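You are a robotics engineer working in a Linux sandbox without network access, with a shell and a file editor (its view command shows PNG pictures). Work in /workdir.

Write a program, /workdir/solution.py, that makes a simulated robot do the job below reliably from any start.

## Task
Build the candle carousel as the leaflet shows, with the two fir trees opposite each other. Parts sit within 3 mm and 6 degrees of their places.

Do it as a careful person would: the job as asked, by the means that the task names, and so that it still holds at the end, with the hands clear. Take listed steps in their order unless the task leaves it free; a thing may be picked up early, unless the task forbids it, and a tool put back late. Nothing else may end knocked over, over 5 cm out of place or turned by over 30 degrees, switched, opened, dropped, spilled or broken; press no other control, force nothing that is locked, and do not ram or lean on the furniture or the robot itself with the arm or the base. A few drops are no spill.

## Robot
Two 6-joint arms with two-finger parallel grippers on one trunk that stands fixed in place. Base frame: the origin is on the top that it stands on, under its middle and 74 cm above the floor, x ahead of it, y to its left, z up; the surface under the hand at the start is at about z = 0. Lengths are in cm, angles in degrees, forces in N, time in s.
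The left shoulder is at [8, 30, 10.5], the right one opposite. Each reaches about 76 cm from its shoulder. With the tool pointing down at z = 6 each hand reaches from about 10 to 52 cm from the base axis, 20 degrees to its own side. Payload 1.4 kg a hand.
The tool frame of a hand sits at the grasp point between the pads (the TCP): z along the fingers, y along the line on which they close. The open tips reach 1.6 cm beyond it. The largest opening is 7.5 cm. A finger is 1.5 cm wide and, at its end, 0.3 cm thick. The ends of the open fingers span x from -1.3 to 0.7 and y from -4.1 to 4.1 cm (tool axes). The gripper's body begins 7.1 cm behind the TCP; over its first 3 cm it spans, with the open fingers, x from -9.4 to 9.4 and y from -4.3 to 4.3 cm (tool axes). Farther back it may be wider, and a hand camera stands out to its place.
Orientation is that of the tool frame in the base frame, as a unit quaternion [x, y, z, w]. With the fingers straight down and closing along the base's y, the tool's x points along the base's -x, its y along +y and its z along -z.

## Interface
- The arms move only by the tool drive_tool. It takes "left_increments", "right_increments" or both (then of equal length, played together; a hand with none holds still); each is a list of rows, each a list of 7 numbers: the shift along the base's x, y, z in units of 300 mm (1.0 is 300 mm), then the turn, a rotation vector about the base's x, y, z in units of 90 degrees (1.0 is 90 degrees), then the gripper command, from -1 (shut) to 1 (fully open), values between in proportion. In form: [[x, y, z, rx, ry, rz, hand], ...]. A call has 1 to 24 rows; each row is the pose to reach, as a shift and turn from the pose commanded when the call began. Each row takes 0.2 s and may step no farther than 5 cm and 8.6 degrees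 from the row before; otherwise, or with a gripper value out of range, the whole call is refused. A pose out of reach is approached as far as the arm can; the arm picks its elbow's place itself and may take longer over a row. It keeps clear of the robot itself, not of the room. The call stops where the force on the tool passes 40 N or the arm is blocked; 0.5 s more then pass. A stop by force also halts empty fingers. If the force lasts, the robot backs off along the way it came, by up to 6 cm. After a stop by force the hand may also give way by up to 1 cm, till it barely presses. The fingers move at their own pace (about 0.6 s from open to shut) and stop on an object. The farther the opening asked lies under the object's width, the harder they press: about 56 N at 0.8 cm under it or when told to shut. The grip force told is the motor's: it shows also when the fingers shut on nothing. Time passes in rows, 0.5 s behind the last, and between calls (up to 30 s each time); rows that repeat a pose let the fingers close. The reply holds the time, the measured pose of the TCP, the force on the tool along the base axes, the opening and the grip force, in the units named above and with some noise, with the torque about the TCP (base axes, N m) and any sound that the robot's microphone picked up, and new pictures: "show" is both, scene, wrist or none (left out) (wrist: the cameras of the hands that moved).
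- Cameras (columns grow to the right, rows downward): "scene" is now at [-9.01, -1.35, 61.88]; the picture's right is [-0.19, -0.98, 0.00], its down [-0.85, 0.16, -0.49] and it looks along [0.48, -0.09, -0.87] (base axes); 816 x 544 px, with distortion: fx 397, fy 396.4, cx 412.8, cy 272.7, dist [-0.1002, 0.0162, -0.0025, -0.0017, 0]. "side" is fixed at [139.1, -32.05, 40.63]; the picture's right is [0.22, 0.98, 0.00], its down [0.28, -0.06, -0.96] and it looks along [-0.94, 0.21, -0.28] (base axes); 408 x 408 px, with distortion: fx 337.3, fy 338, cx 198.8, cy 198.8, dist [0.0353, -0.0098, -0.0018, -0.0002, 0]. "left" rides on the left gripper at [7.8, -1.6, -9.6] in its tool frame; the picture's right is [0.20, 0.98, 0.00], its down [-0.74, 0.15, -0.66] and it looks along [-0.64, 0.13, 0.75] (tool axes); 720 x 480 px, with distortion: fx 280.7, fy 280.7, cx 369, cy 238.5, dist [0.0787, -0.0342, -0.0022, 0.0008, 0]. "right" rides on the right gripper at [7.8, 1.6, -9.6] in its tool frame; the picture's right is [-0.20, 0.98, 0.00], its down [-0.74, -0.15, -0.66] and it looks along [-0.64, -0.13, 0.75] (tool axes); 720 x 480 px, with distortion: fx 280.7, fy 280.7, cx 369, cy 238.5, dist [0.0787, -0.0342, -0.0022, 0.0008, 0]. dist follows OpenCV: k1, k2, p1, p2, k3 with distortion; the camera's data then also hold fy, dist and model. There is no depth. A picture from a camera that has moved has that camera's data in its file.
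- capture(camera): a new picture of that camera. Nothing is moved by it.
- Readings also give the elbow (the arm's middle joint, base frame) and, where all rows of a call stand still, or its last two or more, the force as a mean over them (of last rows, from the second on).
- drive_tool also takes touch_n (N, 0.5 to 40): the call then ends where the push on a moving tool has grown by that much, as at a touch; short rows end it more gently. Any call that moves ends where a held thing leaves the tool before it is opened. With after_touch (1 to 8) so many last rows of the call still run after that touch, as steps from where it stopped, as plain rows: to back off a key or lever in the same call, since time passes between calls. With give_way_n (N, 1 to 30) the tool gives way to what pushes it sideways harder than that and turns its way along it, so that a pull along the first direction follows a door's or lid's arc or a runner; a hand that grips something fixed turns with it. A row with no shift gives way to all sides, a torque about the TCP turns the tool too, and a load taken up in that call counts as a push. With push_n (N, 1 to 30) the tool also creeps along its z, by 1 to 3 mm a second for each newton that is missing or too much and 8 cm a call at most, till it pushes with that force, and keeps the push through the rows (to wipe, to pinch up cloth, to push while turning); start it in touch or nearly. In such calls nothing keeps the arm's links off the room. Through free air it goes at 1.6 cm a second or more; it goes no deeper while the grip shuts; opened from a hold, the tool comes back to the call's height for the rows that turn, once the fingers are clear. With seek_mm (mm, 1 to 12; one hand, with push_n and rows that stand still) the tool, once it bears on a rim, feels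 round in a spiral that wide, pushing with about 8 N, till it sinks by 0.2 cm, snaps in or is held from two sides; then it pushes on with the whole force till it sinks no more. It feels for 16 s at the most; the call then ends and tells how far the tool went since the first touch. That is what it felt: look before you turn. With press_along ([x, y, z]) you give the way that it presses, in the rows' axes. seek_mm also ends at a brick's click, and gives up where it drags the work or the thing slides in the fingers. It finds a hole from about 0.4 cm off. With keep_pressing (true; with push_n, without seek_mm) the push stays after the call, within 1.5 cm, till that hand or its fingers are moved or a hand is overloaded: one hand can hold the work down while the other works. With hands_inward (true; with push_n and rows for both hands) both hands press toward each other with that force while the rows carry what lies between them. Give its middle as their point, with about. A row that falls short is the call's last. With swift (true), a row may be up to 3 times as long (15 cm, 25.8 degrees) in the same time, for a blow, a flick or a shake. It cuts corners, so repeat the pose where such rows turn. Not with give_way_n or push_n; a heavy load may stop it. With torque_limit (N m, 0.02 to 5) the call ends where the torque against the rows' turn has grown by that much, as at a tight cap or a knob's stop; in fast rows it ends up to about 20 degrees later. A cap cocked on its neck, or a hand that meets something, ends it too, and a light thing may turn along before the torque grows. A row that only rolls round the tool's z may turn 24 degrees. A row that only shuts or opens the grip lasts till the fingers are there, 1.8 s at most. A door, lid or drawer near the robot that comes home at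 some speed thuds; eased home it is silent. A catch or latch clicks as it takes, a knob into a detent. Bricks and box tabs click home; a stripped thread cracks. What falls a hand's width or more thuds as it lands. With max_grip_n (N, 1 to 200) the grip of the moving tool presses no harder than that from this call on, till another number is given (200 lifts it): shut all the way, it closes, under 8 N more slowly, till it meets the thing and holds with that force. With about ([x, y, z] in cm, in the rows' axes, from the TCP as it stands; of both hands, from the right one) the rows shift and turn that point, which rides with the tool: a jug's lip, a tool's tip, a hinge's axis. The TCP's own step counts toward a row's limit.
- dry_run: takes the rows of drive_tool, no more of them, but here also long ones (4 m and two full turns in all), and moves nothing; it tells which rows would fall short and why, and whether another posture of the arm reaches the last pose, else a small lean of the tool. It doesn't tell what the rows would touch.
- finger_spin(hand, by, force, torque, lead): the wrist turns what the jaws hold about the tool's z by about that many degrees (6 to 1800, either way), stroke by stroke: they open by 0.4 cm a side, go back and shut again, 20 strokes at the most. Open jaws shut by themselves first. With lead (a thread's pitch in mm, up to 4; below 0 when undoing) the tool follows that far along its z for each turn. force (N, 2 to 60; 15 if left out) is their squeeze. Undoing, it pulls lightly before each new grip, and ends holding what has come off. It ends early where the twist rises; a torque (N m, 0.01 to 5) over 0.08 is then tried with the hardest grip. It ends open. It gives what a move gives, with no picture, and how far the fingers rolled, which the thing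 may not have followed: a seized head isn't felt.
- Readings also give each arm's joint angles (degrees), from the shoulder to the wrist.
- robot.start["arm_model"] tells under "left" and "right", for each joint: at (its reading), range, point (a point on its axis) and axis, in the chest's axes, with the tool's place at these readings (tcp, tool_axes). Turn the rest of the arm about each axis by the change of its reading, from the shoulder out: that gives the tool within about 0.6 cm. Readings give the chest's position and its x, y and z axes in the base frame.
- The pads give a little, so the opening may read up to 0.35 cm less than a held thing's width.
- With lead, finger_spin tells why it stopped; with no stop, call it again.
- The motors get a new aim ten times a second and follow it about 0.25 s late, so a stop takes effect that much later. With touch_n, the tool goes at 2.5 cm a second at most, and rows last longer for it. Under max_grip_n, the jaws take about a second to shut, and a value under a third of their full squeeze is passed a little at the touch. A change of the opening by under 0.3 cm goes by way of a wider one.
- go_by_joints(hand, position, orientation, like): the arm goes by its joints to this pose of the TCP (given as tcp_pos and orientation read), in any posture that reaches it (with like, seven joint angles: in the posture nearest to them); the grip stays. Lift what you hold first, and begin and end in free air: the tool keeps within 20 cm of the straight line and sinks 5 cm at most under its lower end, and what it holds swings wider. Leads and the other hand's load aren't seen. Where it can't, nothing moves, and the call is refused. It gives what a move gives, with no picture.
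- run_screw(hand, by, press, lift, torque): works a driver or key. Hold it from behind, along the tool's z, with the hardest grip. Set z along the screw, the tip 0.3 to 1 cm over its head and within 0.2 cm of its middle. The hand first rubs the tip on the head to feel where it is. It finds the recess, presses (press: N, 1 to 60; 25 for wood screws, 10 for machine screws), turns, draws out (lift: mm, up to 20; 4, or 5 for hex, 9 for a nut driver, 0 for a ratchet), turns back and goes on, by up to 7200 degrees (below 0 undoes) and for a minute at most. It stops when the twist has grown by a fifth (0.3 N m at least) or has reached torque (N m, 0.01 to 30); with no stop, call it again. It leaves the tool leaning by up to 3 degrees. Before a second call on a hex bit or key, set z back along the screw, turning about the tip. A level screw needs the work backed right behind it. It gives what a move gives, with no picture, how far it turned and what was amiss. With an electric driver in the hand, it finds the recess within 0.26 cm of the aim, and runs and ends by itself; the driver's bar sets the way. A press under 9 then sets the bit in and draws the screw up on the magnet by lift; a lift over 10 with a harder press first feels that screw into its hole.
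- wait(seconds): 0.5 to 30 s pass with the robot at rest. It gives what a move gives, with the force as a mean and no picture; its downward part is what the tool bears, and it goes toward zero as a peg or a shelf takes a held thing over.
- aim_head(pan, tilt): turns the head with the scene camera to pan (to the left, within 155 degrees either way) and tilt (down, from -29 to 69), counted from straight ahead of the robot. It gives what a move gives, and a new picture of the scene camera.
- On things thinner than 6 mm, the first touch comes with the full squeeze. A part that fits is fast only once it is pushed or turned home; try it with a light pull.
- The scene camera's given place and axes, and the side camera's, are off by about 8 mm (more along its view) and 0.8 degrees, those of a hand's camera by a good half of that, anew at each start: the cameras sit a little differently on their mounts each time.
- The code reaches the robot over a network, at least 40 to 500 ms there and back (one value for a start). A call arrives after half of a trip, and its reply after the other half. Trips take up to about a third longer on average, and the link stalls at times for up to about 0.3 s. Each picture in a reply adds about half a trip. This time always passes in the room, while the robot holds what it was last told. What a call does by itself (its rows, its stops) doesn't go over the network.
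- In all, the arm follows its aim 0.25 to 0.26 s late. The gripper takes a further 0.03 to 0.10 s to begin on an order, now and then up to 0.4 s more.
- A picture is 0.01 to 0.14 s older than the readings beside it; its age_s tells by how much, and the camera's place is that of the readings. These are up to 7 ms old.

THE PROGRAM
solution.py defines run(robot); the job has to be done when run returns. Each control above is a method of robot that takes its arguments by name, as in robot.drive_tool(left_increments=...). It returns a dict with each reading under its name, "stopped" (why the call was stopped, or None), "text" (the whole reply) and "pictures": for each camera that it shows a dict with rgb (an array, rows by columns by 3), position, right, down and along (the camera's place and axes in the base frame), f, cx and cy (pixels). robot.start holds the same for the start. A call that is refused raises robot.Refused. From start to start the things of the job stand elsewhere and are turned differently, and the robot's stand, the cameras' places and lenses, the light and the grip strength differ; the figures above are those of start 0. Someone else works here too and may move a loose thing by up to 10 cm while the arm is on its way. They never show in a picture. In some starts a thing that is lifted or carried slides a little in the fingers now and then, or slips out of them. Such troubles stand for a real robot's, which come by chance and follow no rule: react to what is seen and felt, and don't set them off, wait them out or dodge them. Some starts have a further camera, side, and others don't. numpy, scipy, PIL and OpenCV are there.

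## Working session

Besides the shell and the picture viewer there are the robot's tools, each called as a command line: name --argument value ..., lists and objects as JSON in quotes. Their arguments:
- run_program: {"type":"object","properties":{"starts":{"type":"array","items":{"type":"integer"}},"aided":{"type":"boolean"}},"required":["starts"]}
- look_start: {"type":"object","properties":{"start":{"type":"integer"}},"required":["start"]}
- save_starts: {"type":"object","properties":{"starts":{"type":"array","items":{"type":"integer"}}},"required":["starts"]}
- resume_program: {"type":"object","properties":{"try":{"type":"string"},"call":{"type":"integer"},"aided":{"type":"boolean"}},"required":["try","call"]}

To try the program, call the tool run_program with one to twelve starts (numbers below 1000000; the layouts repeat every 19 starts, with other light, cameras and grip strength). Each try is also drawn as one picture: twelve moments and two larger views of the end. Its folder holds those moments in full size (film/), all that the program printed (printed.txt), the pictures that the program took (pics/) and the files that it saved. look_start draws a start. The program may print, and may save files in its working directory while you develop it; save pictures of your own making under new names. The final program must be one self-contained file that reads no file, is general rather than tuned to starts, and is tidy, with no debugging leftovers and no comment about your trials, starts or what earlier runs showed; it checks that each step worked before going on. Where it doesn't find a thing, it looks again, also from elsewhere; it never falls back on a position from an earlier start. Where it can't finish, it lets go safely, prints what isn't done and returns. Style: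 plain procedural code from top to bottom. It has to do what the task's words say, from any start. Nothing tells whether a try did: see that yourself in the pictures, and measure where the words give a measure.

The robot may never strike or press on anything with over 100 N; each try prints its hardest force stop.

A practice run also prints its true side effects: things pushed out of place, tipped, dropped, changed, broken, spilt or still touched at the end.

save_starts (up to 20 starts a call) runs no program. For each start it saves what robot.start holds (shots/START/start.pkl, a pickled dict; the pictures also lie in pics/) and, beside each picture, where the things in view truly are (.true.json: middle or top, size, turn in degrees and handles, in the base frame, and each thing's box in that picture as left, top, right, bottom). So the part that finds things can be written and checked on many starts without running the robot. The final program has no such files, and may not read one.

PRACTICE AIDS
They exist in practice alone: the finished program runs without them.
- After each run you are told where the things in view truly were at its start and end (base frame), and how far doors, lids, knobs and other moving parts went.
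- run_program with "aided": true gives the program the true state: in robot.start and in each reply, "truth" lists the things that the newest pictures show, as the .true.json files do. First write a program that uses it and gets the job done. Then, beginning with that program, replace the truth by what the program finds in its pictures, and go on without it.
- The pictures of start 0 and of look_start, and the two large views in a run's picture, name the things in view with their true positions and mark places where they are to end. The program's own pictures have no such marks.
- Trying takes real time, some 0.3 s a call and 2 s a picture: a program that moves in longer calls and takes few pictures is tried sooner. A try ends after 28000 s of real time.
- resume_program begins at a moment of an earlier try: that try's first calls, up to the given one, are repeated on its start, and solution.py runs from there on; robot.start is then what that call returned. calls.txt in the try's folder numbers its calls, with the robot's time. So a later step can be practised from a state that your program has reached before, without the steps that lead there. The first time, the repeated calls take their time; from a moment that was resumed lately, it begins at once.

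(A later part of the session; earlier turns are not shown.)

run_program --starts '[201,202,203,204,205,206,207,210]' --aided true

```text
start 201: the program ran to its end; ended at 187 s after 67 calls; force stops 0; side effects: none; picture: runs/025_start201/film.png
truly, at the start (base frame, cm): carousel base middle [41.0, -9.9, 2.8], turned 135.0 degrees; carousel turntable middle [23.3, -2.8, 9.3], turned 135.0 degrees; wooden fir tree middle [35.4, 7.1, 3.5], turned 135.0 degrees; wooden snowman middle [27.6, 14.8, 3.4], turned 135.0 degrees; wooden fir tree middle [31.5, 11.0, 3.5], turned 135.0 degrees; wooden toadstool middle [23.7, 18.7, 2.8], turned 135.0 degrees; red candle middle [40.7, 12.4, 4.2], turned 135.0 degrees; red candle middle [36.8, 16.3, 4.2], turned 135.0 degrees; red candle middle [32.9, 20.2, 4.2], turned 135.0 degrees; red candle middle [29.0, 24.0, 4.2], turned 135.0 degrees; carousel pillar middle [15.6, 2.8, 7.9], turned 135.0 degrees; carousel pillar middle [11.3, 7.1, 7.9], turned 135.0 degrees; carousel crossbar middle [24.4, 8.8, 1.3], turned 135.0 degrees; carousel hub middle [59.0, -7.4, 3.2], turned 135.0 degrees; carousel vane middle [72.5, -25.8, 2.5], turned -135.0 degrees; carousel vane middle [67.5, -20.9, 2.5], turned -135.0 degrees
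truly, at the end (base frame, cm): carousel base middle [40.8, -10.3, 2.8], turned 143.0 degrees; carousel turntable middle [23.3, -2.8, 9.3], turned 135.0 degrees; wooden fir tree middle [35.4, 7.1, 3.5], turned 135.0 degrees; wooden snowman middle [27.6, 14.9, 3.4], turned 135.0 degrees; wooden fir tree middle [31.5, 11.0, 3.5], turned 135.0 degrees; wooden toadstool middle [23.7, 18.7, 2.8], turned 135.0 degrees; red candle middle [40.7, 12.4, 4.2], turned 135.0 degrees; red candle middle [36.8, 16.3, 4.2], turned 135.0 degrees; red candle middle [32.9, 20.2, 4.2], turned 135.0 degrees; red candle middle [29.0, 24.0, 4.2], turned 135.0 degrees; carousel pillar middle [15.6, 2.8, 7.9], turned 135.0 degrees; carousel pillar middle [11.3, 7.1, 7.9], turned 135.0 degrees; carousel crossbar middle [24.4, 8.8, 1.3], turned 135.0 degrees; carousel hub middle [59.1, -7.4, 3.2], turned 135.0 degrees; carousel vane middle [72.5, -25.8, 2.5], turned -136.0 degrees; carousel vane middle [67.5, -20.8, 2.5], turned -136.0 degrees

start 202: the program ran to its end; ended at 58 s after 23 calls; force stops 0; side effects: none; picture: runs/025_start202/film.png
truly, at the start (base frame, cm): carousel base middle [41.0, -9.9, 2.8], turned 135.0 degrees; carousel turntable middle [23.3, -2.8, 9.3], turned 135.0 degrees; wooden fir tree middle [35.4, 7.1, 3.5], turned 135.0 degrees; wooden snowman middle [27.6, 14.8, 3.4], turned 135.0 degrees; wooden fir tree middle [31.5, 11.0, 3.5], turned 135.0 degrees; wooden toadstool middle [23.7, 18.7, 2.8], turned 135.0 degrees; red candle middle [40.7, 12.4, 4.2], turned 135.0 degrees; red candle middle [36.8, 16.3, 4.2], turned 135.0 degrees; red candle middle [32.9, 20.2, 4.2], turned 135.0 degrees; red candle middle [29.0,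 24.0, 4.2], turned 135.0 degrees; carousel pillar middle [15.6, 2.8, 7.9], turned 135.0 degrees; carousel pillar middle [11.3, 7.1, 7.9], turned 135.0 degrees; carousel crossbar middle [24.4, 8.8, 1.3], turned 135.0 degrees; carousel hub middle [59.0, -7.4, 3.2], turned 135.0 degrees; carousel vane middle [72.5, -25.8, 2.5], turned -135.0 degrees; carousel vane middle [67.5, -20.9, 2.5], turned -135.0 degrees
truly, at the end (base frame, cm): carousel base middle [41.0, -9.9, 2.8], turned 135.0 degrees; carousel turntable middle [23.3, -2.8, 9.3], turned 135.0 degrees; wooden fir tree middle [35.4, 7.1, 3.5], turned 135.0 degrees; wooden snowman middle [27.6, 14.8, 3.4], turned 135.0 degrees; wooden fir tree middle [31.5, 11.0, 3.5], turned 135.0 degrees; wooden toadstool middle [23.7, 18.7, 2.8], turned 135.0 degrees; red candle middle [40.7, 12.4, 4.2], turned 135.0 degrees; red candle middle [36.8, 16.3, 4.2], turned 135.0 degrees; red candle middle [32.9, 20.2, 4.2], turned 135.0 degrees; red candle middle [29.0, 24.0, 4.2], turned 135.0 degrees; carousel pillar middle [15.6, 2.8, 7.9], turned 135.0 degrees; carousel pillar middle [11.3, 7.1, 7.9], turned 135.0 degrees; carousel crossbar middle [24.4, 8.8, 1.3], turned 135.0 degrees; carousel hub middle [59.0, -7.4, 3.2], turned 135.0 degrees; carousel vane middle [72.5, -25.8, 2.5], turned -135.0 degrees; carousel vane middle [67.5, -20.9, 2.5], turned -135.0 degrees

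start 203: the program ran to its end; ended at 56 s after 26 calls; force stops 0; side effects: none; picture: runs/025_start203/film.png
truly, at the start (base frame, cm): carousel base middle [41.0, -9.9, 2.8], turned 135.0 degrees; carousel turntable middle [23.3, -2.8, 9.3], turned 135.0 degrees; wooden fir tree middle [35.4, 7.1, 3.5], turned 135.0 degrees; wooden snowman middle [27.6, 14.8, 3.4], turned 135.0 degrees; wooden fir tree middle [31.5, 11.0, 3.5], turned 135.0 degrees; wooden toadstool middle [23.7, 18.7, 2.8], turned 135.0 degrees; red candle middle [40.7, 12.4, 4.2], turned 135.0 degrees; red candle middle [36.8, 16.3, 4.2], turned 135.0 degrees; red candle middle [32.9, 20.2, 4.2], turned 135.0 degrees; red candle middle [29.0, 24.0, 4.2], turned 135.0 degrees; carousel pillar middle [15.6, 2.8, 7.9], turned 135.0 degrees; carousel pillar middle [11.3, 7.1, 7.9], turned 135.0 degrees; carousel crossbar middle [24.4, 8.8, 1.3], turned 135.0 degrees; carousel hub middle [59.0, -7.4, 3.2], turned 135.0 degrees; carousel vane middle [72.5, -25.8, 2.5], turned -135.0 degrees; carousel vane middle [67.5, -20.9, 2.5], turned -135.0 degrees
truly, at the end (base frame, cm): carousel base middle [41.0, -9.9, 2.8], turned 135.0 degrees; carousel turntable middle [23.3, -2.8, 9.3], turned 135.0 degrees; wooden fir tree middle [35.4, 7.1, 3.5], turned 135.0 degrees; wooden snowman middle [27.6, 14.8, 3.4], turned 135.0 degrees; wooden fir tree middle [31.5, 11.0, 3.5], turned 135.0 degrees; wooden toadstool middle [23.7, 18.7, 2.8], turned 135.0 degrees; red candle middle [40.7, 12.4, 4.2], turned 135.0 degrees; red candle middle [36.8, 16.3, 4.2], turned 135.0 degrees; red candle middle [32.9, 20.2, 4.2], turned 135.0 degrees; red candle middle [29.0, 24.0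, 4.2], turned 135.0 degrees; carousel pillar middle [15.6, 2.8, 7.9], turned 135.0 degrees; carousel pillar middle [11.3, 7.1, 7.9], turned 135.0 degrees; carousel crossbar middle [24.4, 8.8, 1.3], turned 135.0 degrees; carousel hub middle [59.0, -7.4, 3.2], turned 135.0 degrees; carousel vane middle [72.5, -25.8, 2.5], turned -135.0 degrees; carousel vane middle [67.5, -20.9, 2.5], turned -135.0 degrees
CRASH Trouble('parts of the kit are not to be seen')

start 204: the program ran to its end; ended at 143 s after 56 calls; force stops 0; side effects: none; picture: runs/025_start204/film.png
truly, at the start (base frame, cm): carousel base middle [41.0, -9.9, 2.8], turned 135.0 degrees; carousel turntable middle [23.3, -2.8, 9.3], turned 135.0 degrees; wooden fir tree middle [35.4, 7.1, 3.5], turned 135.0 degrees; wooden snowman middle [27.6, 14.8, 3.4], turned 135.0 degrees; wooden fir tree middle [31.5, 11.0, 3.5], turned 135.0 degrees; wooden toadstool middle [23.7, 18.7, 2.8], turned 135.0 degrees; red candle middle [40.7, 12.4, 4.2], turned 135.0 degrees; red candle middle [36.8, 16.3, 4.2], turned 135.0 degrees; red candle middle [32.9, 20.2, 4.2], turned 135.0 degrees; red candle middle [29.0, 24.0, 4.2], turned 135.0 degrees; carousel pillar middle [15.6, 2.8, 7.9], turned 135.0 degrees; carousel pillar middle [11.3, 7.1, 7.9], turned 135.0 degrees; carousel crossbar middle [24.4, 8.8, 1.3], turned 135.0 degrees; carousel hub middle [59.0, -7.4, 3.2], turned 135.0 degrees; carousel vane middle [72.5, -25.8, 2.5], turned -135.0 degrees; carousel vane middle [67.5, -20.9, 2.5], turned -135.0 degrees
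truly, at the end (base frame, cm): carousel base middle [41.1, -10.1, 2.8], turned 127.0 degrees; carousel turntable middle [23.3, -2.8, 9.3], turned 135.0 degrees; wooden fir tree middle [35.4, 7.1, 3.5], turned 135.0 degrees; wooden snowman middle [27.6, 14.9, 3.4], turned 135.0 degrees; wooden fir tree middle [31.5, 11.0, 3.5], turned 135.0 degrees; wooden toadstool middle [23.7, 18.7, 2.8], turned 135.0 degrees; red candle middle [40.7, 12.4, 4.2], turned 135.0 degrees; red candle middle [36.8, 16.3, 4.2], turned 135.0 degrees; red candle middle [32.9, 20.2, 4.2], turned 135.0 degrees; red candle middle [29.0, 24.0, 4.2], turned 135.0 degrees; carousel pillar middle [15.6, 2.8, 7.9], turned 135.0 degrees; carousel pillar middle [11.3, 7.1, 7.9], turned 135.0 degrees; carousel crossbar middle [24.4, 8.8, 1.3], turned 135.0 degrees; carousel hub middle [59.1, -7.4, 3.2], turned 135.0 degrees; carousel vane middle [72.5, -25.8, 2.5], turned -136.0 degrees; carousel vane middle [67.5, -20.8, 2.5], turned -136.0 degrees

start 205: the program ran to its end; ended at 56 s after 23 calls; force stops 0; side effects: none; picture: runs/025_start205/film.png
truly, at the start (base frame, cm): carousel base middle [41.0, -9.9, 2.8], turned 135.0 degrees; carousel turntable middle [23.3, -2.8, 9.3], turned 135.0 degrees; wooden fir tree middle [35.4, 7.1, 3.5], turned 135.0 degrees; wooden snowman middle [27.6, 14.8, 3.4], turned 135.0 degrees; wooden fir tree middle [31.5, 11.0, 3.5], turned 135.0 degrees; wooden toadstool middle [23.7, 18.7, 2.8], turned 135.0 degrees; red candle middle [40.7, 12.4, 4.2], turned 135.0 degrees; red candle middle [36.8, 16.3, 4.2], turned 135.0 degrees; red candle middle [32.9, 20.2, 4.2], turned 135.0 degrees; red candle middle [29.0,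 24.0, 4.2], turned 135.0 degrees; carousel pillar middle [15.6, 2.8, 7.9], turned 135.0 degrees; carousel pillar middle [11.3, 7.1, 7.9], turned 135.0 degrees; carousel crossbar middle [24.4, 8.8, 1.3], turned 135.0 degrees; carousel hub middle [59.0, -7.4, 3.2], turned 135.0 degrees; carousel vane middle [72.5, -25.8, 2.5], turned -135.0 degrees; carousel vane middle [67.5, -20.9, 2.5], turned -135.0 degrees
truly, at the end (base frame, cm): carousel base middle [41.0, -9.9, 2.8], turned 135.0 degrees; carousel turntable middle [23.3, -2.8, 9.3], turned 135.0 degrees; wooden fir tree middle [35.4, 7.1, 3.5], turned 135.0 degrees; wooden snowman middle [27.6, 14.8, 3.4], turned 135.0 degrees; wooden fir tree middle [31.5, 11.0, 3.5], turned 135.0 degrees; wooden toadstool middle [23.7, 18.7, 2.8], turned 135.0 degrees; red candle middle [40.7, 12.4, 4.2], turned 135.0 degrees; red candle middle [36.8, 16.3, 4.2], turned 135.0 degrees; red candle middle [32.9, 20.2, 4.2], turned 135.0 degrees; red candle middle [29.0, 24.0, 4.2], turned 135.0 degrees; carousel pillar middle [15.6, 2.8, 7.9], turned 135.0 degrees; carousel pillar middle [11.3, 7.1, 7.9], turned 135.0 degrees; carousel crossbar middle [24.4, 8.8, 1.3], turned 135.0 degrees; carousel hub middle [59.0, -7.4, 3.2], turned 135.0 degrees; carousel vane middle [72.5, -25.8, 2.5], turned -135.0 degrees; carousel vane middle [67.5, -20.9, 2.5], turned -135.0 degrees

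start 206: the program ran to its end; ended at 54 s after 23 calls; force stops 0; side effects: none; picture: runs/025_start206/film.png
truly, at the start (base frame, cm): carousel base middle [41.0, -9.9, 2.8], turned 135.0 degrees; carousel turntable middle [23.3, -2.8, 9.3], turned 135.0 degrees; wooden fir tree middle [35.4, 7.1, 3.5], turned 135.0 degrees; wooden snowman middle [27.6, 14.8, 3.4], turned 135.0 degrees; wooden fir tree middle [31.5, 11.0, 3.5], turned 135.0 degrees; wooden toadstool middle [23.7, 18.7, 2.8], turned 135.0 degrees; red candle middle [40.7, 12.4, 4.2], turned 135.0 degrees; red candle middle [36.8, 16.3, 4.2], turned 135.0 degrees; red candle middle [32.9, 20.2, 4.2], turned 135.0 degrees; red candle middle [29.0, 24.0, 4.2], turned 135.0 degrees; carousel pillar middle [15.6, 2.8, 7.9], turned 135.0 degrees; carousel pillar middle [11.3, 7.1, 7.9], turned 135.0 degrees; carousel crossbar middle [24.4, 8.8, 1.3], turned 135.0 degrees; carousel hub middle [59.0, -7.4, 3.2], turned 135.0 degrees; carousel vane middle [72.5, -25.8, 2.5], turned -135.0 degrees; carousel vane middle [67.5, -20.9, 2.5], turned -135.0 degrees
truly, at the end (base frame, cm): carousel base middle [41.0, -9.9, 2.8], turned 135.0 degrees; carousel turntable middle [23.3, -2.8, 9.3], turned 135.0 degrees; wooden fir tree middle [35.4, 7.1, 3.5], turned 135.0 degrees; wooden snowman middle [27.6, 14.8, 3.4], turned 135.0 degrees; wooden fir tree middle [31.5, 11.0, 3.5], turned 135.0 degrees; wooden toadstool middle [23.7, 18.7, 2.8], turned 135.0 degrees; red candle middle [40.7, 12.4, 4.2], turned 135.0 degrees; red candle middle [36.8, 16.3, 4.2], turned 135.0 degrees; red candle middle [32.9, 20.2, 4.2], turned 135.0 degrees; red candle middle [29.0, 24.0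, 4.2], turned 135.0 degrees; carousel pillar middle [15.6, 2.8, 7.9], turned 135.0 degrees; carousel pillar middle [11.3, 7.1, 7.9], turned 135.0 degrees; carousel crossbar middle [24.4, 8.8, 1.3], turned 135.0 degrees; carousel hub middle [59.0, -7.4, 3.2], turned 135.0 degrees; carousel vane middle [72.5, -25.8, 2.5], turned -135.0 degrees; carousel vane middle [67.5, -20.9, 2.5], turned -135.0 degrees

start 207: the program ran to its end; ended at 143 s after 65 calls; force stops 0; side effects: none; picture: runs/025_start207/film.png
truly, at the start (base frame, cm): carousel base middle [41.0, -9.9, 2.8], turned 135.0 degrees; carousel turntable middle [23.3, -2.8, 9.3], turned 135.0 degrees; wooden fir tree middle [35.4, 7.1, 3.5], turned 135.0 degrees; wooden snowman middle [27.6, 14.8, 3.4], turned 135.0 degrees; wooden fir tree middle [31.5, 11.0, 3.5], turned 135.0 degrees; wooden toadstool middle [23.7, 18.7, 2.8], turned 135.0 degrees; red candle middle [40.7, 12.4, 4.2], turned 135.0 degrees; red candle middle [36.8, 16.3, 4.2], turned 135.0 degrees; red candle middle [32.9, 20.2, 4.2], turned 135.0 degrees; red candle middle [29.0, 24.0, 4.2], turned 135.0 degrees; carousel pillar middle [15.6, 2.8, 7.9], turned 135.0 degrees; carousel pillar middle [11.3, 7.1, 7.9], turned 135.0 degrees; carousel crossbar middle [24.4, 8.8, 1.3], turned 135.0 degrees; carousel hub middle [59.0, -7.4, 3.2], turned 135.0 degrees; carousel vane middle [72.5, -25.8, 2.5], turned -135.0 degrees; carousel vane middle [67.5, -20.9, 2.5], turned -135.0 degrees
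truly, at the end (base frame, cm): carousel base middle [40.9, -9.9, 2.8], turned 144.0 degrees; carousel turntable middle [23.4, -2.8, 9.3], turned 135.0 degrees; wooden fir tree middle [35.4, 7.1, 3.5], turned 135.0 degrees; wooden snowman middle [27.6, 14.9, 3.4], turned 135.0 degrees; wooden fir tree middle [31.5, 11.0, 3.5], turned 135.0 degrees; wooden toadstool middle [23.7, 18.8, 2.8], turned 135.0 degrees; red candle middle [40.7, 12.4, 4.2], turned 135.0 degrees; red candle middle [36.8, 16.3, 4.2], turned 135.0 degrees; red candle middle [32.9, 20.2, 4.2], turned 135.0 degrees; red candle middle [29.0, 24.1, 4.2], turned 135.0 degrees; carousel pillar middle [15.6, 2.9, 7.9], turned 135.0 degrees; carousel pillar middle [11.3, 7.1, 7.9], turned 135.0 degrees; carousel crossbar middle [24.4, 8.9, 1.3], turned 135.0 degrees; carousel hub middle [59.1, -7.4, 3.2], turned 135.0 degrees; carousel vane middle [72.5, -25.8, 2.5], turned -136.0 degrees; carousel vane middle [67.5, -20.8, 2.5], turned -136.0 degrees

start 210: the program ran to its end; ended at 140 s after 57 calls; force stops 0; side effects: none; picture: runs/025_start210/film.png
truly, at the start (base frame, cm): carousel base middle [41.0, -9.9, 2.8], turned 135.0 degrees; carousel turntable middle [23.3, -2.8, 9.3], turned 135.0 degrees; wooden fir tree middle [35.4, 7.1, 3.5], turned 135.0 degrees; wooden snowman middle [27.6, 14.8, 3.4], turned 135.0 degrees; wooden fir tree middle [31.5, 11.0, 3.5], turned 135.0 degrees; wooden toadstool middle [23.7, 18.7, 2.8], turned 135.0 degrees; red candle middle [40.7, 12.4, 4.2], turned 135.0 degrees; red candle middle [36.8, 16.3, 4.2], turned 135.0 degrees; red candle middle [32.9, 20.2, 4.2], turned 135.0 degrees; red candle middle [29.0,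 24.0, 4.2], turned 135.0 degrees; carousel pillar middle [15.6, 2.8, 7.9], turned 135.0 degrees; carousel pillar middle [11.3, 7.1, 7.9], turned 135.0 degrees; carousel crossbar middle [24.4, 8.8, 1.3], turned 135.0 degrees; carousel hub middle [59.0, -7.4, 3.2], turned 135.0 degrees; carousel vane middle [72.5, -25.8, 2.5], turned -135.0 degrees; carousel vane middle [67.5, -20.9, 2.5], turned -135.0 degrees
truly, at the end (base frame, cm): carousel base middle [41.1, -10.1, 2.8], turned 139.0 degrees; carousel turntable middle [23.3, -2.8, 9.3], turned 136.0 degrees; wooden fir tree middle [35.4, 7.1, 3.5], turned 135.0 degrees; wooden snowman middle [27.6, 14.9, 3.4], turned 135.0 degrees; wooden fir tree middle [31.5, 11.0, 3.5], turned 135.0 degrees; wooden toadstool middle [23.7, 18.7, 2.8], turned 135.0 degrees; red candle middle [40.7, 12.4, 4.2], turned 135.0 degrees; red candle middle [36.8, 16.3, 4.2], turned 135.0 degrees; red candle middle [32.9, 20.2, 4.2], turned 135.0 degrees; red candle middle [29.0, 24.0, 4.2], turned 135.0 degrees; carousel pillar middle [15.6, 2.8, 7.9], turned 135.0 degrees; carousel pillar middle [11.3, 7.1, 7.9], turned 135.0 degrees; carousel crossbar middle [24.4, 8.8, 1.3], turned 135.0 degrees; carousel hub middle [59.0, -7.4, 3.2], turned 135.0 degrees; carousel vane middle [72.5, -25.8, 2.5], turned -136.0 degrees; carousel vane middle [67.5, -20.9, 2.5], turned -136.0 degrees
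```

```bash
cd /workdir; for d in runs/025_*; do echo $d; grep 'BASE\|CRASH\|FIND AG\|STOPPED\|DRAGGED' $d/log.txt | sed 's/np.float64//g; s/ t0 .0.7, 4.8.//' | cut -c1-150 | head -9; done
```

```text
runs/025_start201
[23] BASE surveyed [42.   -9.49] -45 home [42.01 -9.5 ] <[41.0, -9.9, 2.8] 135>
[34] DRAGGED short [ 0.01  0.13 -0.  ] <[45.8, -7.3, 2.8] 120>
[37] FIND AGAIN base ['right', 'scene'] True [47.  -6.6  0.7] [46.8 -6.9  0.7] <[45.8, -7.3, 2.8] 120>
[51] DRAGGED short [-0.2  0.1 -0. ] <[46.2, -7.5, 2.8] 133>
[54] FIND AGAIN base ['right', 'scene'] True [47.2 -6.7  0.7] [47.1 -7.1  0.7] <[46.2, -7.5, 2.8] 133>
[55] BASE away [47.2  -7.04] -47 home [47.01 -6.5 ] <[46.2, -7.5, 2.8] 133>
[63] DRAGGED short [ 0.16  0.2  -0.  ] <[40.8, -10.3, 2.8] 143>
[66] FIND AGAIN base ['right', 'scene'] True [41.8 -9.7  0.7] [41.8 -9.9  0.7] <[40.8, -10.3, 2.8] 143>
[67] BASE back [41.76 -9.91] -36 home [42.01 -9.5 ] <[40.8, -10.3, 2.8] 143>
runs/025_start202
[23] BASE surveyed [ 40.89 -10.16] -45 home [ 40.92 -10.19] <[41.0, -9.9, 2.8] 135>
[23] BASE back [ 40.89 -10.16] -45 home [ 40.92 -10.19] <[41.0, -9.9, 2.8] 135>
runs/025_start203
[26] CRASH Trouble('parts of the kit are not to be seen') [('run', 2237), ('run_', 2262), ('survey', 1296)]
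runs/025_start204
[23] BASE surveyed [ 42.11 -10.31] -45 home [ 42.12 -10.34] <[41.0, -9.9, 2.8] 135>
[34] DRAGGED short [ 0.2   0.15 -0.  ] <[44.6, -14.9, 2.8] 142>
[37] FIND AGAIN base ['right', 'scene'] True [ 45.9 -15.5   0.7] [ 45.9 -15.5   0.7] <[44.6, -14.9, 2.8] 142>
[38] BASE away [ 45.76 -15.22] -39 home [ 46.12 -15.34] <[44.6, -14.9, 2.8] 142>
[52] DRAGGED short [-0.03 -0.11 -0.  ] <[41.1, -10.1, 2.8] 127>
[55] FIND AGAIN base ['right', 'scene'] True [ 42.1 -10.2   0.7] [ 42.2 -10.6   0.7] <[41.1, -10.1, 2.8] 127>
[56] BASE back [ 42.16 -10.57] -53 home [ 42.12 -10.34] <[41.1, -10.1, 2.8] 127>
runs/025_start205
[23] BASE surveyed [42.72 -9.16] -44 home [42.72 -9.19] <[41.0, -9.9, 2.8] 135>
[23] BASE back [42.72 -9.16] -44 home [42.72 -9.19] <[41.0, -9.9, 2.8] 135>
runs/025_start206
[23] BASE surveyed [42.19 -9.72] -45 home [42.22 -9.74] <[41.0, -9.9, 2.8] 135>
[23] BASE back [42.19 -9.72] -45 home [42.22 -9.74] <[41.0, -9.9, 2.8] 135>
runs/025_start207
[23] BASE surveyed [ 40.72 -10.72] -46 home [ 40.73 -10.73] <[41.0, -9.9, 2.8] 135>
[46] DRAGGED short [ 0.57  0.32 -0.  ] <[37.5, -15.4, 2.8] 133>
[49] FIND AGAIN base ['right', 'scene'] True [ 37.2 -16.    0.7] [ 37.1 -16.2   0.7] <[37.5, -15.4, 2.8] 133>
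[50] BASE away [ 37.12 -16.18] -48 home [ 37.73 -15.73] <[37.5, -15.4, 2.8] 133>
[61] DRAGGED short [ 0.06 -0.23 -0.  ] <[40.9, -9.9, 2.8] 144>
[64] FIND AGAIN base ['right', 'scene'] True [ 40.6 -10.4   0.7] [ 40.6 -10.7   0.7] <[40.9, -9.9, 2.8] 144>
[65] BASE back [ 40.57 -10.74] -37 home [ 40.73 -10.73] <[40.9, -9.9, 2.8] 144>
runs/025_start210
[23] BASE surveyed [ 39.67 -10.22] -45 home [ 39.68 -10.23] <[41.0, -9.9, 2.8] 135>
[38] DRAGGED short [ 0.07  0.2  -0.  ] <[36.0, -9.3, 2.8] 153>
[41] FIND AGAIN base ['right', 'scene'] False [34.6 -9.4  0.7] [34.6 -9.4  0.7] <[36.0, -9.3, 2.8] 153>
[42] FIND AGAIN base ['scene'] True [34.6 -9.4  0.7] [34.6 -9.4  0.7] <[36.0, -9.3, 2.8] 153>
[43] BASE away [34.61 -9.4 ] -34 home [34.68 -9.23] <[36.0, -9.3, 2.8] 153>
[53] DRAGGED short [-0.16  0.1  -0.  ] <[41.1, -10.1, 2.8] 139>
[56] FIND AGAIN base ['right', 'scene'] True [ 39.9 -10.5   0.7] [ 39.9 -10.5   0.7] <[41.1, -10.1, 2.8] 139>
[57] BASE back [ 39.89 -10.49] -45 home [ 39.68 -10.23] <[41.1, -10.1, 2.8] 139>
```

```bash
cd /workdir; ls runs | tail -15; ls runs/025_start203 runs/025_start203/pics; tail -20 runs/025_start203/log.txt | cut -c1-220; wc -l src/*.py
```

```text
021_start3
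022_start12
022_start14
022_start18
022_start5
023_start14
024_start14
025_start201
025_start202
025_start203
025_start204
025_start205
025_start206
025_start207
025_start210
runs/025_start203:
calls.txt
film
film.png
log.txt
pics
printed.txt
solution.py
v011l.jpg
v014r.jpg
v017l.jpg
v020l.jpg
v023r.jpg
v026r.jpg

runs/025_start203/pics:
000_left.json
000_left.png
000_right.json
000_right.png
000_scene.json
000_scene.png
000_side.json
000_side.png
003_scene.json
003_scene.png
004_scene.json
004_scene.png
005_scene.json
005_scene.png
006_scene.json
006_scene.png
007_scene.json
007_scene.png
008_scene.json
008_scene.png
011_scene.json
011_scene.png
012_left.json
012_left.png
014_scene.json
014_scene.png
015_right.json
015_right.png
018_scene.json
018_scene.png
019_left.json
019_left.png
021_scene.json
021_scene.png
022_left.json
022_left.png
024_scene.json
024_scene.png
025_right.json
025_right.png
027_scene.json
027_scene.png
028_right.json
028_right.png
[10] check [(np.float64(0.51), 23, 'tree'), (np.float64(0.51), 86, 'crossbar')]
[11] look snapshot left found 369 of 715 moved [-0.61  0.11 -0.72  0.82  2.13  4.78] rest [-0.01 -0.01  0.    0.01  0.    0.03]
[13] check [(np.float64(0.5), 86, 'crossbar'), (np.float64(0.53), 23, 'tree')]
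[14] look snapshot right found 406 of 757 moved [-0.45 -0.72  0.13 -1.92 -3.36  2.74] rest [-0.01 -0.   -0.01 -0.   -0.04  0.01]
[16] check [(np.float64(0.51), 86, 'crossbar'), (np.float64(0.52), 23, 'tree')]
[17] look snapshot left found 842 of 1596 moved [ 0.5   0.2   0.12 -0.27  0.09  0.04] rest [ 0.07  0.04 -0.02 -0.15  0.08  0.01]
[19] check [(np.float64(0.51), 27, 'tree'), (np.float64(0.55), 23, 'tree')]
[20] look snapshot left found 592 of 1179 moved [ 0.26 -0.2   0.28  0.5   0.39  0.04] rest [ 0.1  -0.05  0.06  0.14  0.11  0.04]
[22] check [(np.float64(0.52), 23, 'tree'), (np.float64(0.54), 27, 'tree')]
[23] look snapshot right found 897 of 1750 moved [ 0.25 -0.12  0.28  0.04 -0.24 -0.28] rest [ 0.02 -0.01 -0.   -0.02 -0.02 -0.13]
[25] check [(np.float64(0.51), 23, 'tree'), (np.float64(0.51), 27, 'tree')]
[26] look snapshot right found 766 of 1434 moved [ 0.13 -0.19  0.05  0.58  0.11 -0.13] rest [ 0.05 -0.04  0.01  0.13  0.12 -0.07]
[26] CRASH Trouble('parts of the kit are not to be seen') [('run', 2237), ('run_', 2262), ('survey', 1296)]
   227 src/a_geom.py
   127 src/b_parts.py
   358 src/c_vision.py
   363 src/d_arm.py
   276 src/e_look.py
   177 src/f_plan.py
   445 src/g_work.py
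   169 src/h_main.py
  2142 total
```

```bash
cd /workdir; cat src/e_look.py
```

```text
# ---------------------------------------------------------------- looking

def named(job, name):
    return [thing for thing in job.things if thing.name == name]


def capture(job, camera, reply=None):
    """A view through a camera, which knows what the robot itself hides in it."""
    view = view_of((reply or job.robot.capture(camera=camera.name))["pictures"][camera.name], camera)
    view.hiders = [part for arm in job.arms for part in [arm.hand] + arm.fingers]
    balls = np.vstack([balls_now(arm) for arm in job.arms if arm.camera is not camera])
    view.balls = balls[balls[:, 3] > 0.75] + [0, 0, 0, 0.5 * (camera is job.head)]
    return view


def find_camera(job, arm, reply=None):
    """Find where the hand's camera sits, from the fingers in its picture."""
    edges = fit([capture(job, arm.camera, reply)], arm.fingers, [], [freedom(arm.camera, 0.45, 0.35)])
    return min(support(edges, finger)[0] for finger in arm.fingers) > 0.5


def look(job, arms, freedoms=()):
    """Take pictures with these hands, and fit the hands' poses and the freedoms to them."""
    views, hands = [capture(job, arm.camera) for arm in arms], [hand_freedom(arm) for arm in arms]
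    targets = [t for t in job.things if t.name == "mat" or min(length(place(t) - place(v.camera)) for v in views) < 55]
    if any(hub.parent and hub.parent.name == "turntable" for hub in named(job, "hub")):
        # Pillars and crossbar sway with the hub, and the vanes rock in their holes.
        targets = [t for t in targets if t.name not in ("pillar", "crossbar")]
        seated = [t for t in named(job, "vane") if any(t.parent is free.node for free in freedoms)]
        freedoms = list(freedoms) + [freedom(vane, 0, 1.2, pose((0, 0, 0.5))) for vane in seated]
    all_edges = fit(views, targets, job.things, hands + list(freedoms))
    for arm, free, edges in zip(arms, hands, all_edges):
        if edges.found.sum() > max(60, 0.3 * edges.weight.sum()):
            learn_errors(arm, arm.q, arm.hand.T, free)
        arm.hand.T = true_pose(arm, arm.q)
    return all_edges


def on_the_mat(thing, shift=0.2, turn=3):
    return freedom(thing, (shift, shift, 0), (0, 0, turn * (thing.name in PERIODS)))


def find_turn(views, thing, things):
    """Turn a thing about its axis, with all that it carries, to where the views show most of its edges."""
    start, riders = thing.T, [t for t in things if rides_on(t, thing)]
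    steps = (90 if len(riders) > 1 else PERIODS[thing.name]) // 6

    def found(angle):
        thing.T = start @ about_z(angle)
        return sum(edges.found.sum() - 0.3 * edges.weight.sum() for edges in measure(views, riders, things))
    angle = max(3 * np.arange(-steps, steps + 1), key=lambda angle: found(angle) - 0.02 * abs(angle))
    thing.T = start @ about_z(angle)
    return angle


def grid_round(T, half_length, half_width, step):
    x, y = np.meshgrid(np.arange(-half_length, half_length, step), np.arange(-half_width, half_width, step))
    return apply(T, np.c_[x.ravel(), y.ravel(), 0 * x.ravel()])


def candidates(views, sought, places, known, count):
    """The group as it might stand at the places: its things fitted to the views, and the share of their edges found."""
    name, found = sought.things[0].name, []
    turns = np.arange(0, PERIODS[name], 8) if name in ("crossbar", "vane", "rack") else 0
    for T in likely_poses(views, sought, places, turns, count):
        first = node(name, FORMS[name], None, T)
        things = [first] + [node(t.name, t.form, first, t.T) for t in sought.things[1:]]
        edges = fit(views, things, known + things, [on_the_mat(first, 0.5, 5)])
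        if name == "base":
            find_turn(views, first, known + things)
            edges = fit(views, things, known + things, [on_the_mat(first)])
        found.append(Record(things=things, share=support(edges, *things)[0]))
    return found


def best_candidate(views, sought, found):
    """The candidate whose colours and edges fit best, if they fit at all."""
    if not found:
        return []
    merits = likeness(views, sought, np.array([c.things[0].T for c in found])) + [c.share for c in found]
    return found[merits.argmax()].things if merits.max() > 0.75 else []


# ---------------------------------------------------------------- the first survey

def felt_seen(view):
    """The points of the largest patch of felt in a view, or None."""
    fits = COLOUR_FIT[:, colour_code(view.rgb)]
    felt = cv2.morphologyEx(((fits[FELT] > 0.6) & (view.rgb.mean(2) > 35)).astype(np.uint8), cv2.MORPH_OPEN, np.ones((3, 3)))
    _, labels, stats, _ = cv2.connectedComponentsWithStats(cv2.dilate(felt, np.ones((7, 7))))
    if len(stats) < 2 or stats[1:, 4].max() < 5000:
        return None
    rays, eye = rays_of(view, np.argwhere(felt & (labels == 1 + stats[1:, 4].argmax()))[::3, ::-1]), place(view.camera)
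    return eye + rays * ((MAT_TOP - eye[2]) / rays[:, 2:])


def aim_head(job, pan, tilt):
    reply = job.robot.aim_head(pan=float(pan), tilt=float(np.clip(tilt, -29, 69)))
    job.head.T = camera_pose(reply["pictures"]["scene"])
    return capture(job, job.head, reply)


def find_mat(job):
    """Turn the head to the mat and fit both to its outline. Returns that view."""
    for pan, tilt in ((0, 55), (40, 55), (-40, 55), (0, 35), (80, 55), (-80, 55)):
        felt = felt_seen(aim_head(job, pan, tilt))
        if felt is None:
            continue
        sight = (felt.min(0) + felt.max(0)) / 2 - place(job.head)
        view = aim_head(job, bearing(sight), bearing([length(sight[:2]), -sight[2]]))
        centre, size, angle = cv2.minAreaRect(felt_seen(view)[:, :2].astype(np.float32))
        mat = node("mat", FORMS["mat"], None, about_z(angle + 90 * (size[1] > size[0]), (*centre, MAT_TOP)))
        for shift in (1.5, 0.3):
            edges = fit([view], [mat], [mat], [on_the_mat(mat, shift, shift), freedom(job.head, 0.8, 0.7)])
        if support(edges, mat)[0] > 0.3:
            job.things = [mat]
            return view
    raise Trouble("the mat is not to be seen")


def find_kit(job, views):
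    """Find what is still missing of the kit. Tells whether it is complete."""
    mat = job.things[0]
    places = grid_round(mat.T, *(mat.form.high[:2] - 0.8), 0.8)
    for view in views:
        weigh_colours(view, job.things[1:])
    for sought, count in KIT:
        missing = count - len(named(job, sought.things[0].name))
        found = candidates(views, sought, places, job.things, 3 + 3 * missing) if missing else []
        for _ in range(missing):
            things = best_candidate(views, sought, found)
            job.things += things
            for thing in things:
                attach(thing, None)
                found = [c for c in found if length(middle(c.things[-1]) - middle(thing)) > 1.5]
            for view in views:
                blank_out(view, things)
    return all(len(named(job, sought.things[0].name)) == count for sought, count in KIT)


def find_leaflet(job, views):
    """The leaflet's board stands beside the mat and faces it; the arms have to keep clear of it."""
    mat, sought = job.things[0], ALONE["leaflet"]
    places = grid_round(mat.T, *(mat.form.high[:2] + 25), 1.0) * [1, 1, 0]
    places = places[distance_to(mat, places) > 0.5]
    to_mat = apply(mat.T, np.clip(apply(inverse(mat.T), places), mat.form.low, mat.form.high)) - places
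    for view in views:
        weigh_print(view, job.things[1:])
    rough = likely_poses(views, sought, places, bearing(to_mat.T)[:, None] + np.arange(-24, 25, 4), 8)
    poses = np.array([likely_poses(views, sought, grid_round(T, 2.4, 2.4, 0.4), bearing(T[:, 0]) + np.arange(-5, 6), 1)[0] for T in rough])
    merits = likeness(views, sought, poses) * len(views)
    if merits.max() > 0.9:
        job.fixtures.append(node("leaflet", FORMS["leaflet"], None, poses[merits.argmax()]))
    return merits.max() > 0.9


def snapshot(job, arm, T, earlier):
    """Look with a hand from the pose T, and keep the view as it is for later. The earlier views no longer
    count for a thing that has been moved meanwhile."""
    travel(job, arm, T)
    for thing in check_places(job):
        for view in earlier:
            view.outdated.append(thing)
    view, hand = look(job, [arm])[0].view, node("hand then", None, None, arm.hand.T)
    view.camera = node("camera then", None, hand, arm.camera.T)
    view.hiders = [node("hider", part.form, hand, inverse(hand.T) @ world(part)) for part in view.hiders]
    view.arm, view.q = arm, arm.q
    return view


def draw_map(job, scene, shots):
    """Fit all things and all views to each other, and learn the arms' errors anew from that."""
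    for name in ("turntable", "hub"):
        find_turn(shots, named(job, name)[0], job.things)
    for shift in (0.3, 0.1):
        hands = [freedom(view.camera.parent, shift, 1.5 * shift) for view in shots]
        things = [on_the_mat(thing, shift, 0.3 if thing.name == "mat" else 3) for thing in job.things]
        fit([scene] + shots, job.things, job.things, things + hands + [freedom(job.head, shift, shift)])
    for arm in job.arms:
        arm.sightings = []
    for view, free in zip(shots, hands):
        learn_errors(view.arm, view.q, free.node.T, free)
    take_reading(job, job.reply)


def view_pose(arm, spot, turn, distance, height):
    """The hand's pose whose camera sees the spot just clear of the fingers, from so far and so high."""
    heading = heading_to(arm, spot) + turn
    T = tool_pose((0, 0, 0), heading, 66 - np.degrees(np.arctan2(height, distance)))
    return pose(spot + about_z(heading)[:3, :3] @ [-distance, 0, height] - apply(T, arm.camera.T[:3, 3])) @ T


def survey(job):
    """Raise the hands, then find the mat, the kit and the leaflet with the head and from several places of the hands."""
    for arm in job.arms:
        seen = find_camera(job, arm, job.robot.start)
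        arm.rest = tool_pose(place(arm.hand) * [1, 1, 0] + [0, 0, REST_HEIGHT], heading_to(arm, place(arm.hand)), 35)
        slide(job, arm, arm.rest, step=2)
        if not seen:
            find_camera(job, arm)
    views = [find_mat(job)]
    find_kit(job, views)
    first_seen = [base.T.copy() for base in named(job, "base")]
    for arm in job.arms:
        turn = heading_to(arm, place(job.things[0])) - heading_to(arm, place(arm.hand))
        views.append(snapshot(job, arm, swung_round(arm, arm.rest, turn), views))
    complete, leaflet = find_kit(job, views), find_leaflet(job, views)
    for arm in job.arms:
        near = [place(t) for t in job.things[1:] if length(place(t) - arm.points[0]) < length(place(t) - other(job, arm).points[0])]
        for spot, turns in ((np.median(near or [place(job.things[0])], axis=0), (0, 20, -20)), (place(job.things[1]), (25, -25, 0))):
            poses = [view_pose(arm, spot, turn, distance, height) for turn in turns for height in (15, 20, 25) for distance in (22, 16)]
            for T in poses:
                if room_at(arm, [T], hand_balls(arm, OPEN), obstacles(job, arm)) > 2.5:
                    views.append(snapshot(job, arm, T, views))
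                    break
    if not leaflet:
        find_leaflet(job, views)
    if not (complete or any(find_kit(job, [view]) for view in views[1:])):
        raise Trouble("parts of the kit are not to be seen")
    draw_map(job, views[0], views[1:])
    job.mat_home = job.things[0].T
    job.base_home = inverse(job.things[0].T) @ (first_seen + [named(job, "base")[0].T])[0]


# ---------------------------------------------------------------- things that have been moved

def find_again(job, thing, views, reach):
    """Seek a thing within reach of where it was. Tells whether it was found."""
    known, sought = [t for t in job.things if not rides_on(t, thing)], ALONE[thing.name]
    for view in views:
        weigh_colours(view, known[1:])
    places = grid_round(pose((*place(thing)[:2], MAT_TOP)), reach, reach, 0.6)
    found = best_candidate(views, sought, candidates(views, sought, places[distance_to(known[0], places) < 3], known, 6))
    if found:
        was, turn = world(thing), 0
        if thing.name in ("base", "crossbar", "vane"):
            turn = wrap(bearing(found[0].T[:, 0]) - bearing(was[:, 0]), PERIODS[thing.name])
        if length(place(found[0]) - was[:3, 3]) > 0.9 or abs(turn) > 8:
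            attach(thing, None, about_z(bearing(was[:, 0]) + turn, place(found[0])))
    return bool(found)


def is_missing(all_edges, thing, least=0.25):
    share, expected = support(all_edges, thing)
    return expected > 17 and share < min(least, 0.45 - 3 / expected)


def go_to_rest(job):
    for arm in job.arms:
        if length(place(arm.hand) - arm.rest[:3, 3]) > 2:
            travel(job, arm, arm.rest)


def seek(job, thing, views):
    """Find a thing that is not where it was; if these views don't show it, look again with the arms out of the way."""
    if find_again(job, thing, views, 12):
        return
    go_to_rest(job)
    if not find_again(job, thing, [capture(job, job.head)], 25):
        raise Trouble(f"the {thing.name} is not to be seen")


def check_places(job):
    """See with the head whether all that stands loose is still where it was. Returns what has moved.
    A small part that the arms hide just now is sought when its turn comes."""
    loose = [t for t in job.things if t.parent is None and (t.name in GRIPS or t.name == "base")]
    view, before = capture(job, job.head), [thing.T for thing in loose]
    edges = measure([view], loose, job.things)
    for thing in loose:
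        if thing.name == "base" and is_missing(edges, thing):
            seek(job, thing, [view])
        elif is_missing(edges, thing, 0.45):
            find_again(job, thing, [view], 12)
    return [thing for thing, T in zip(loose, before) if thing.T is not T]
```

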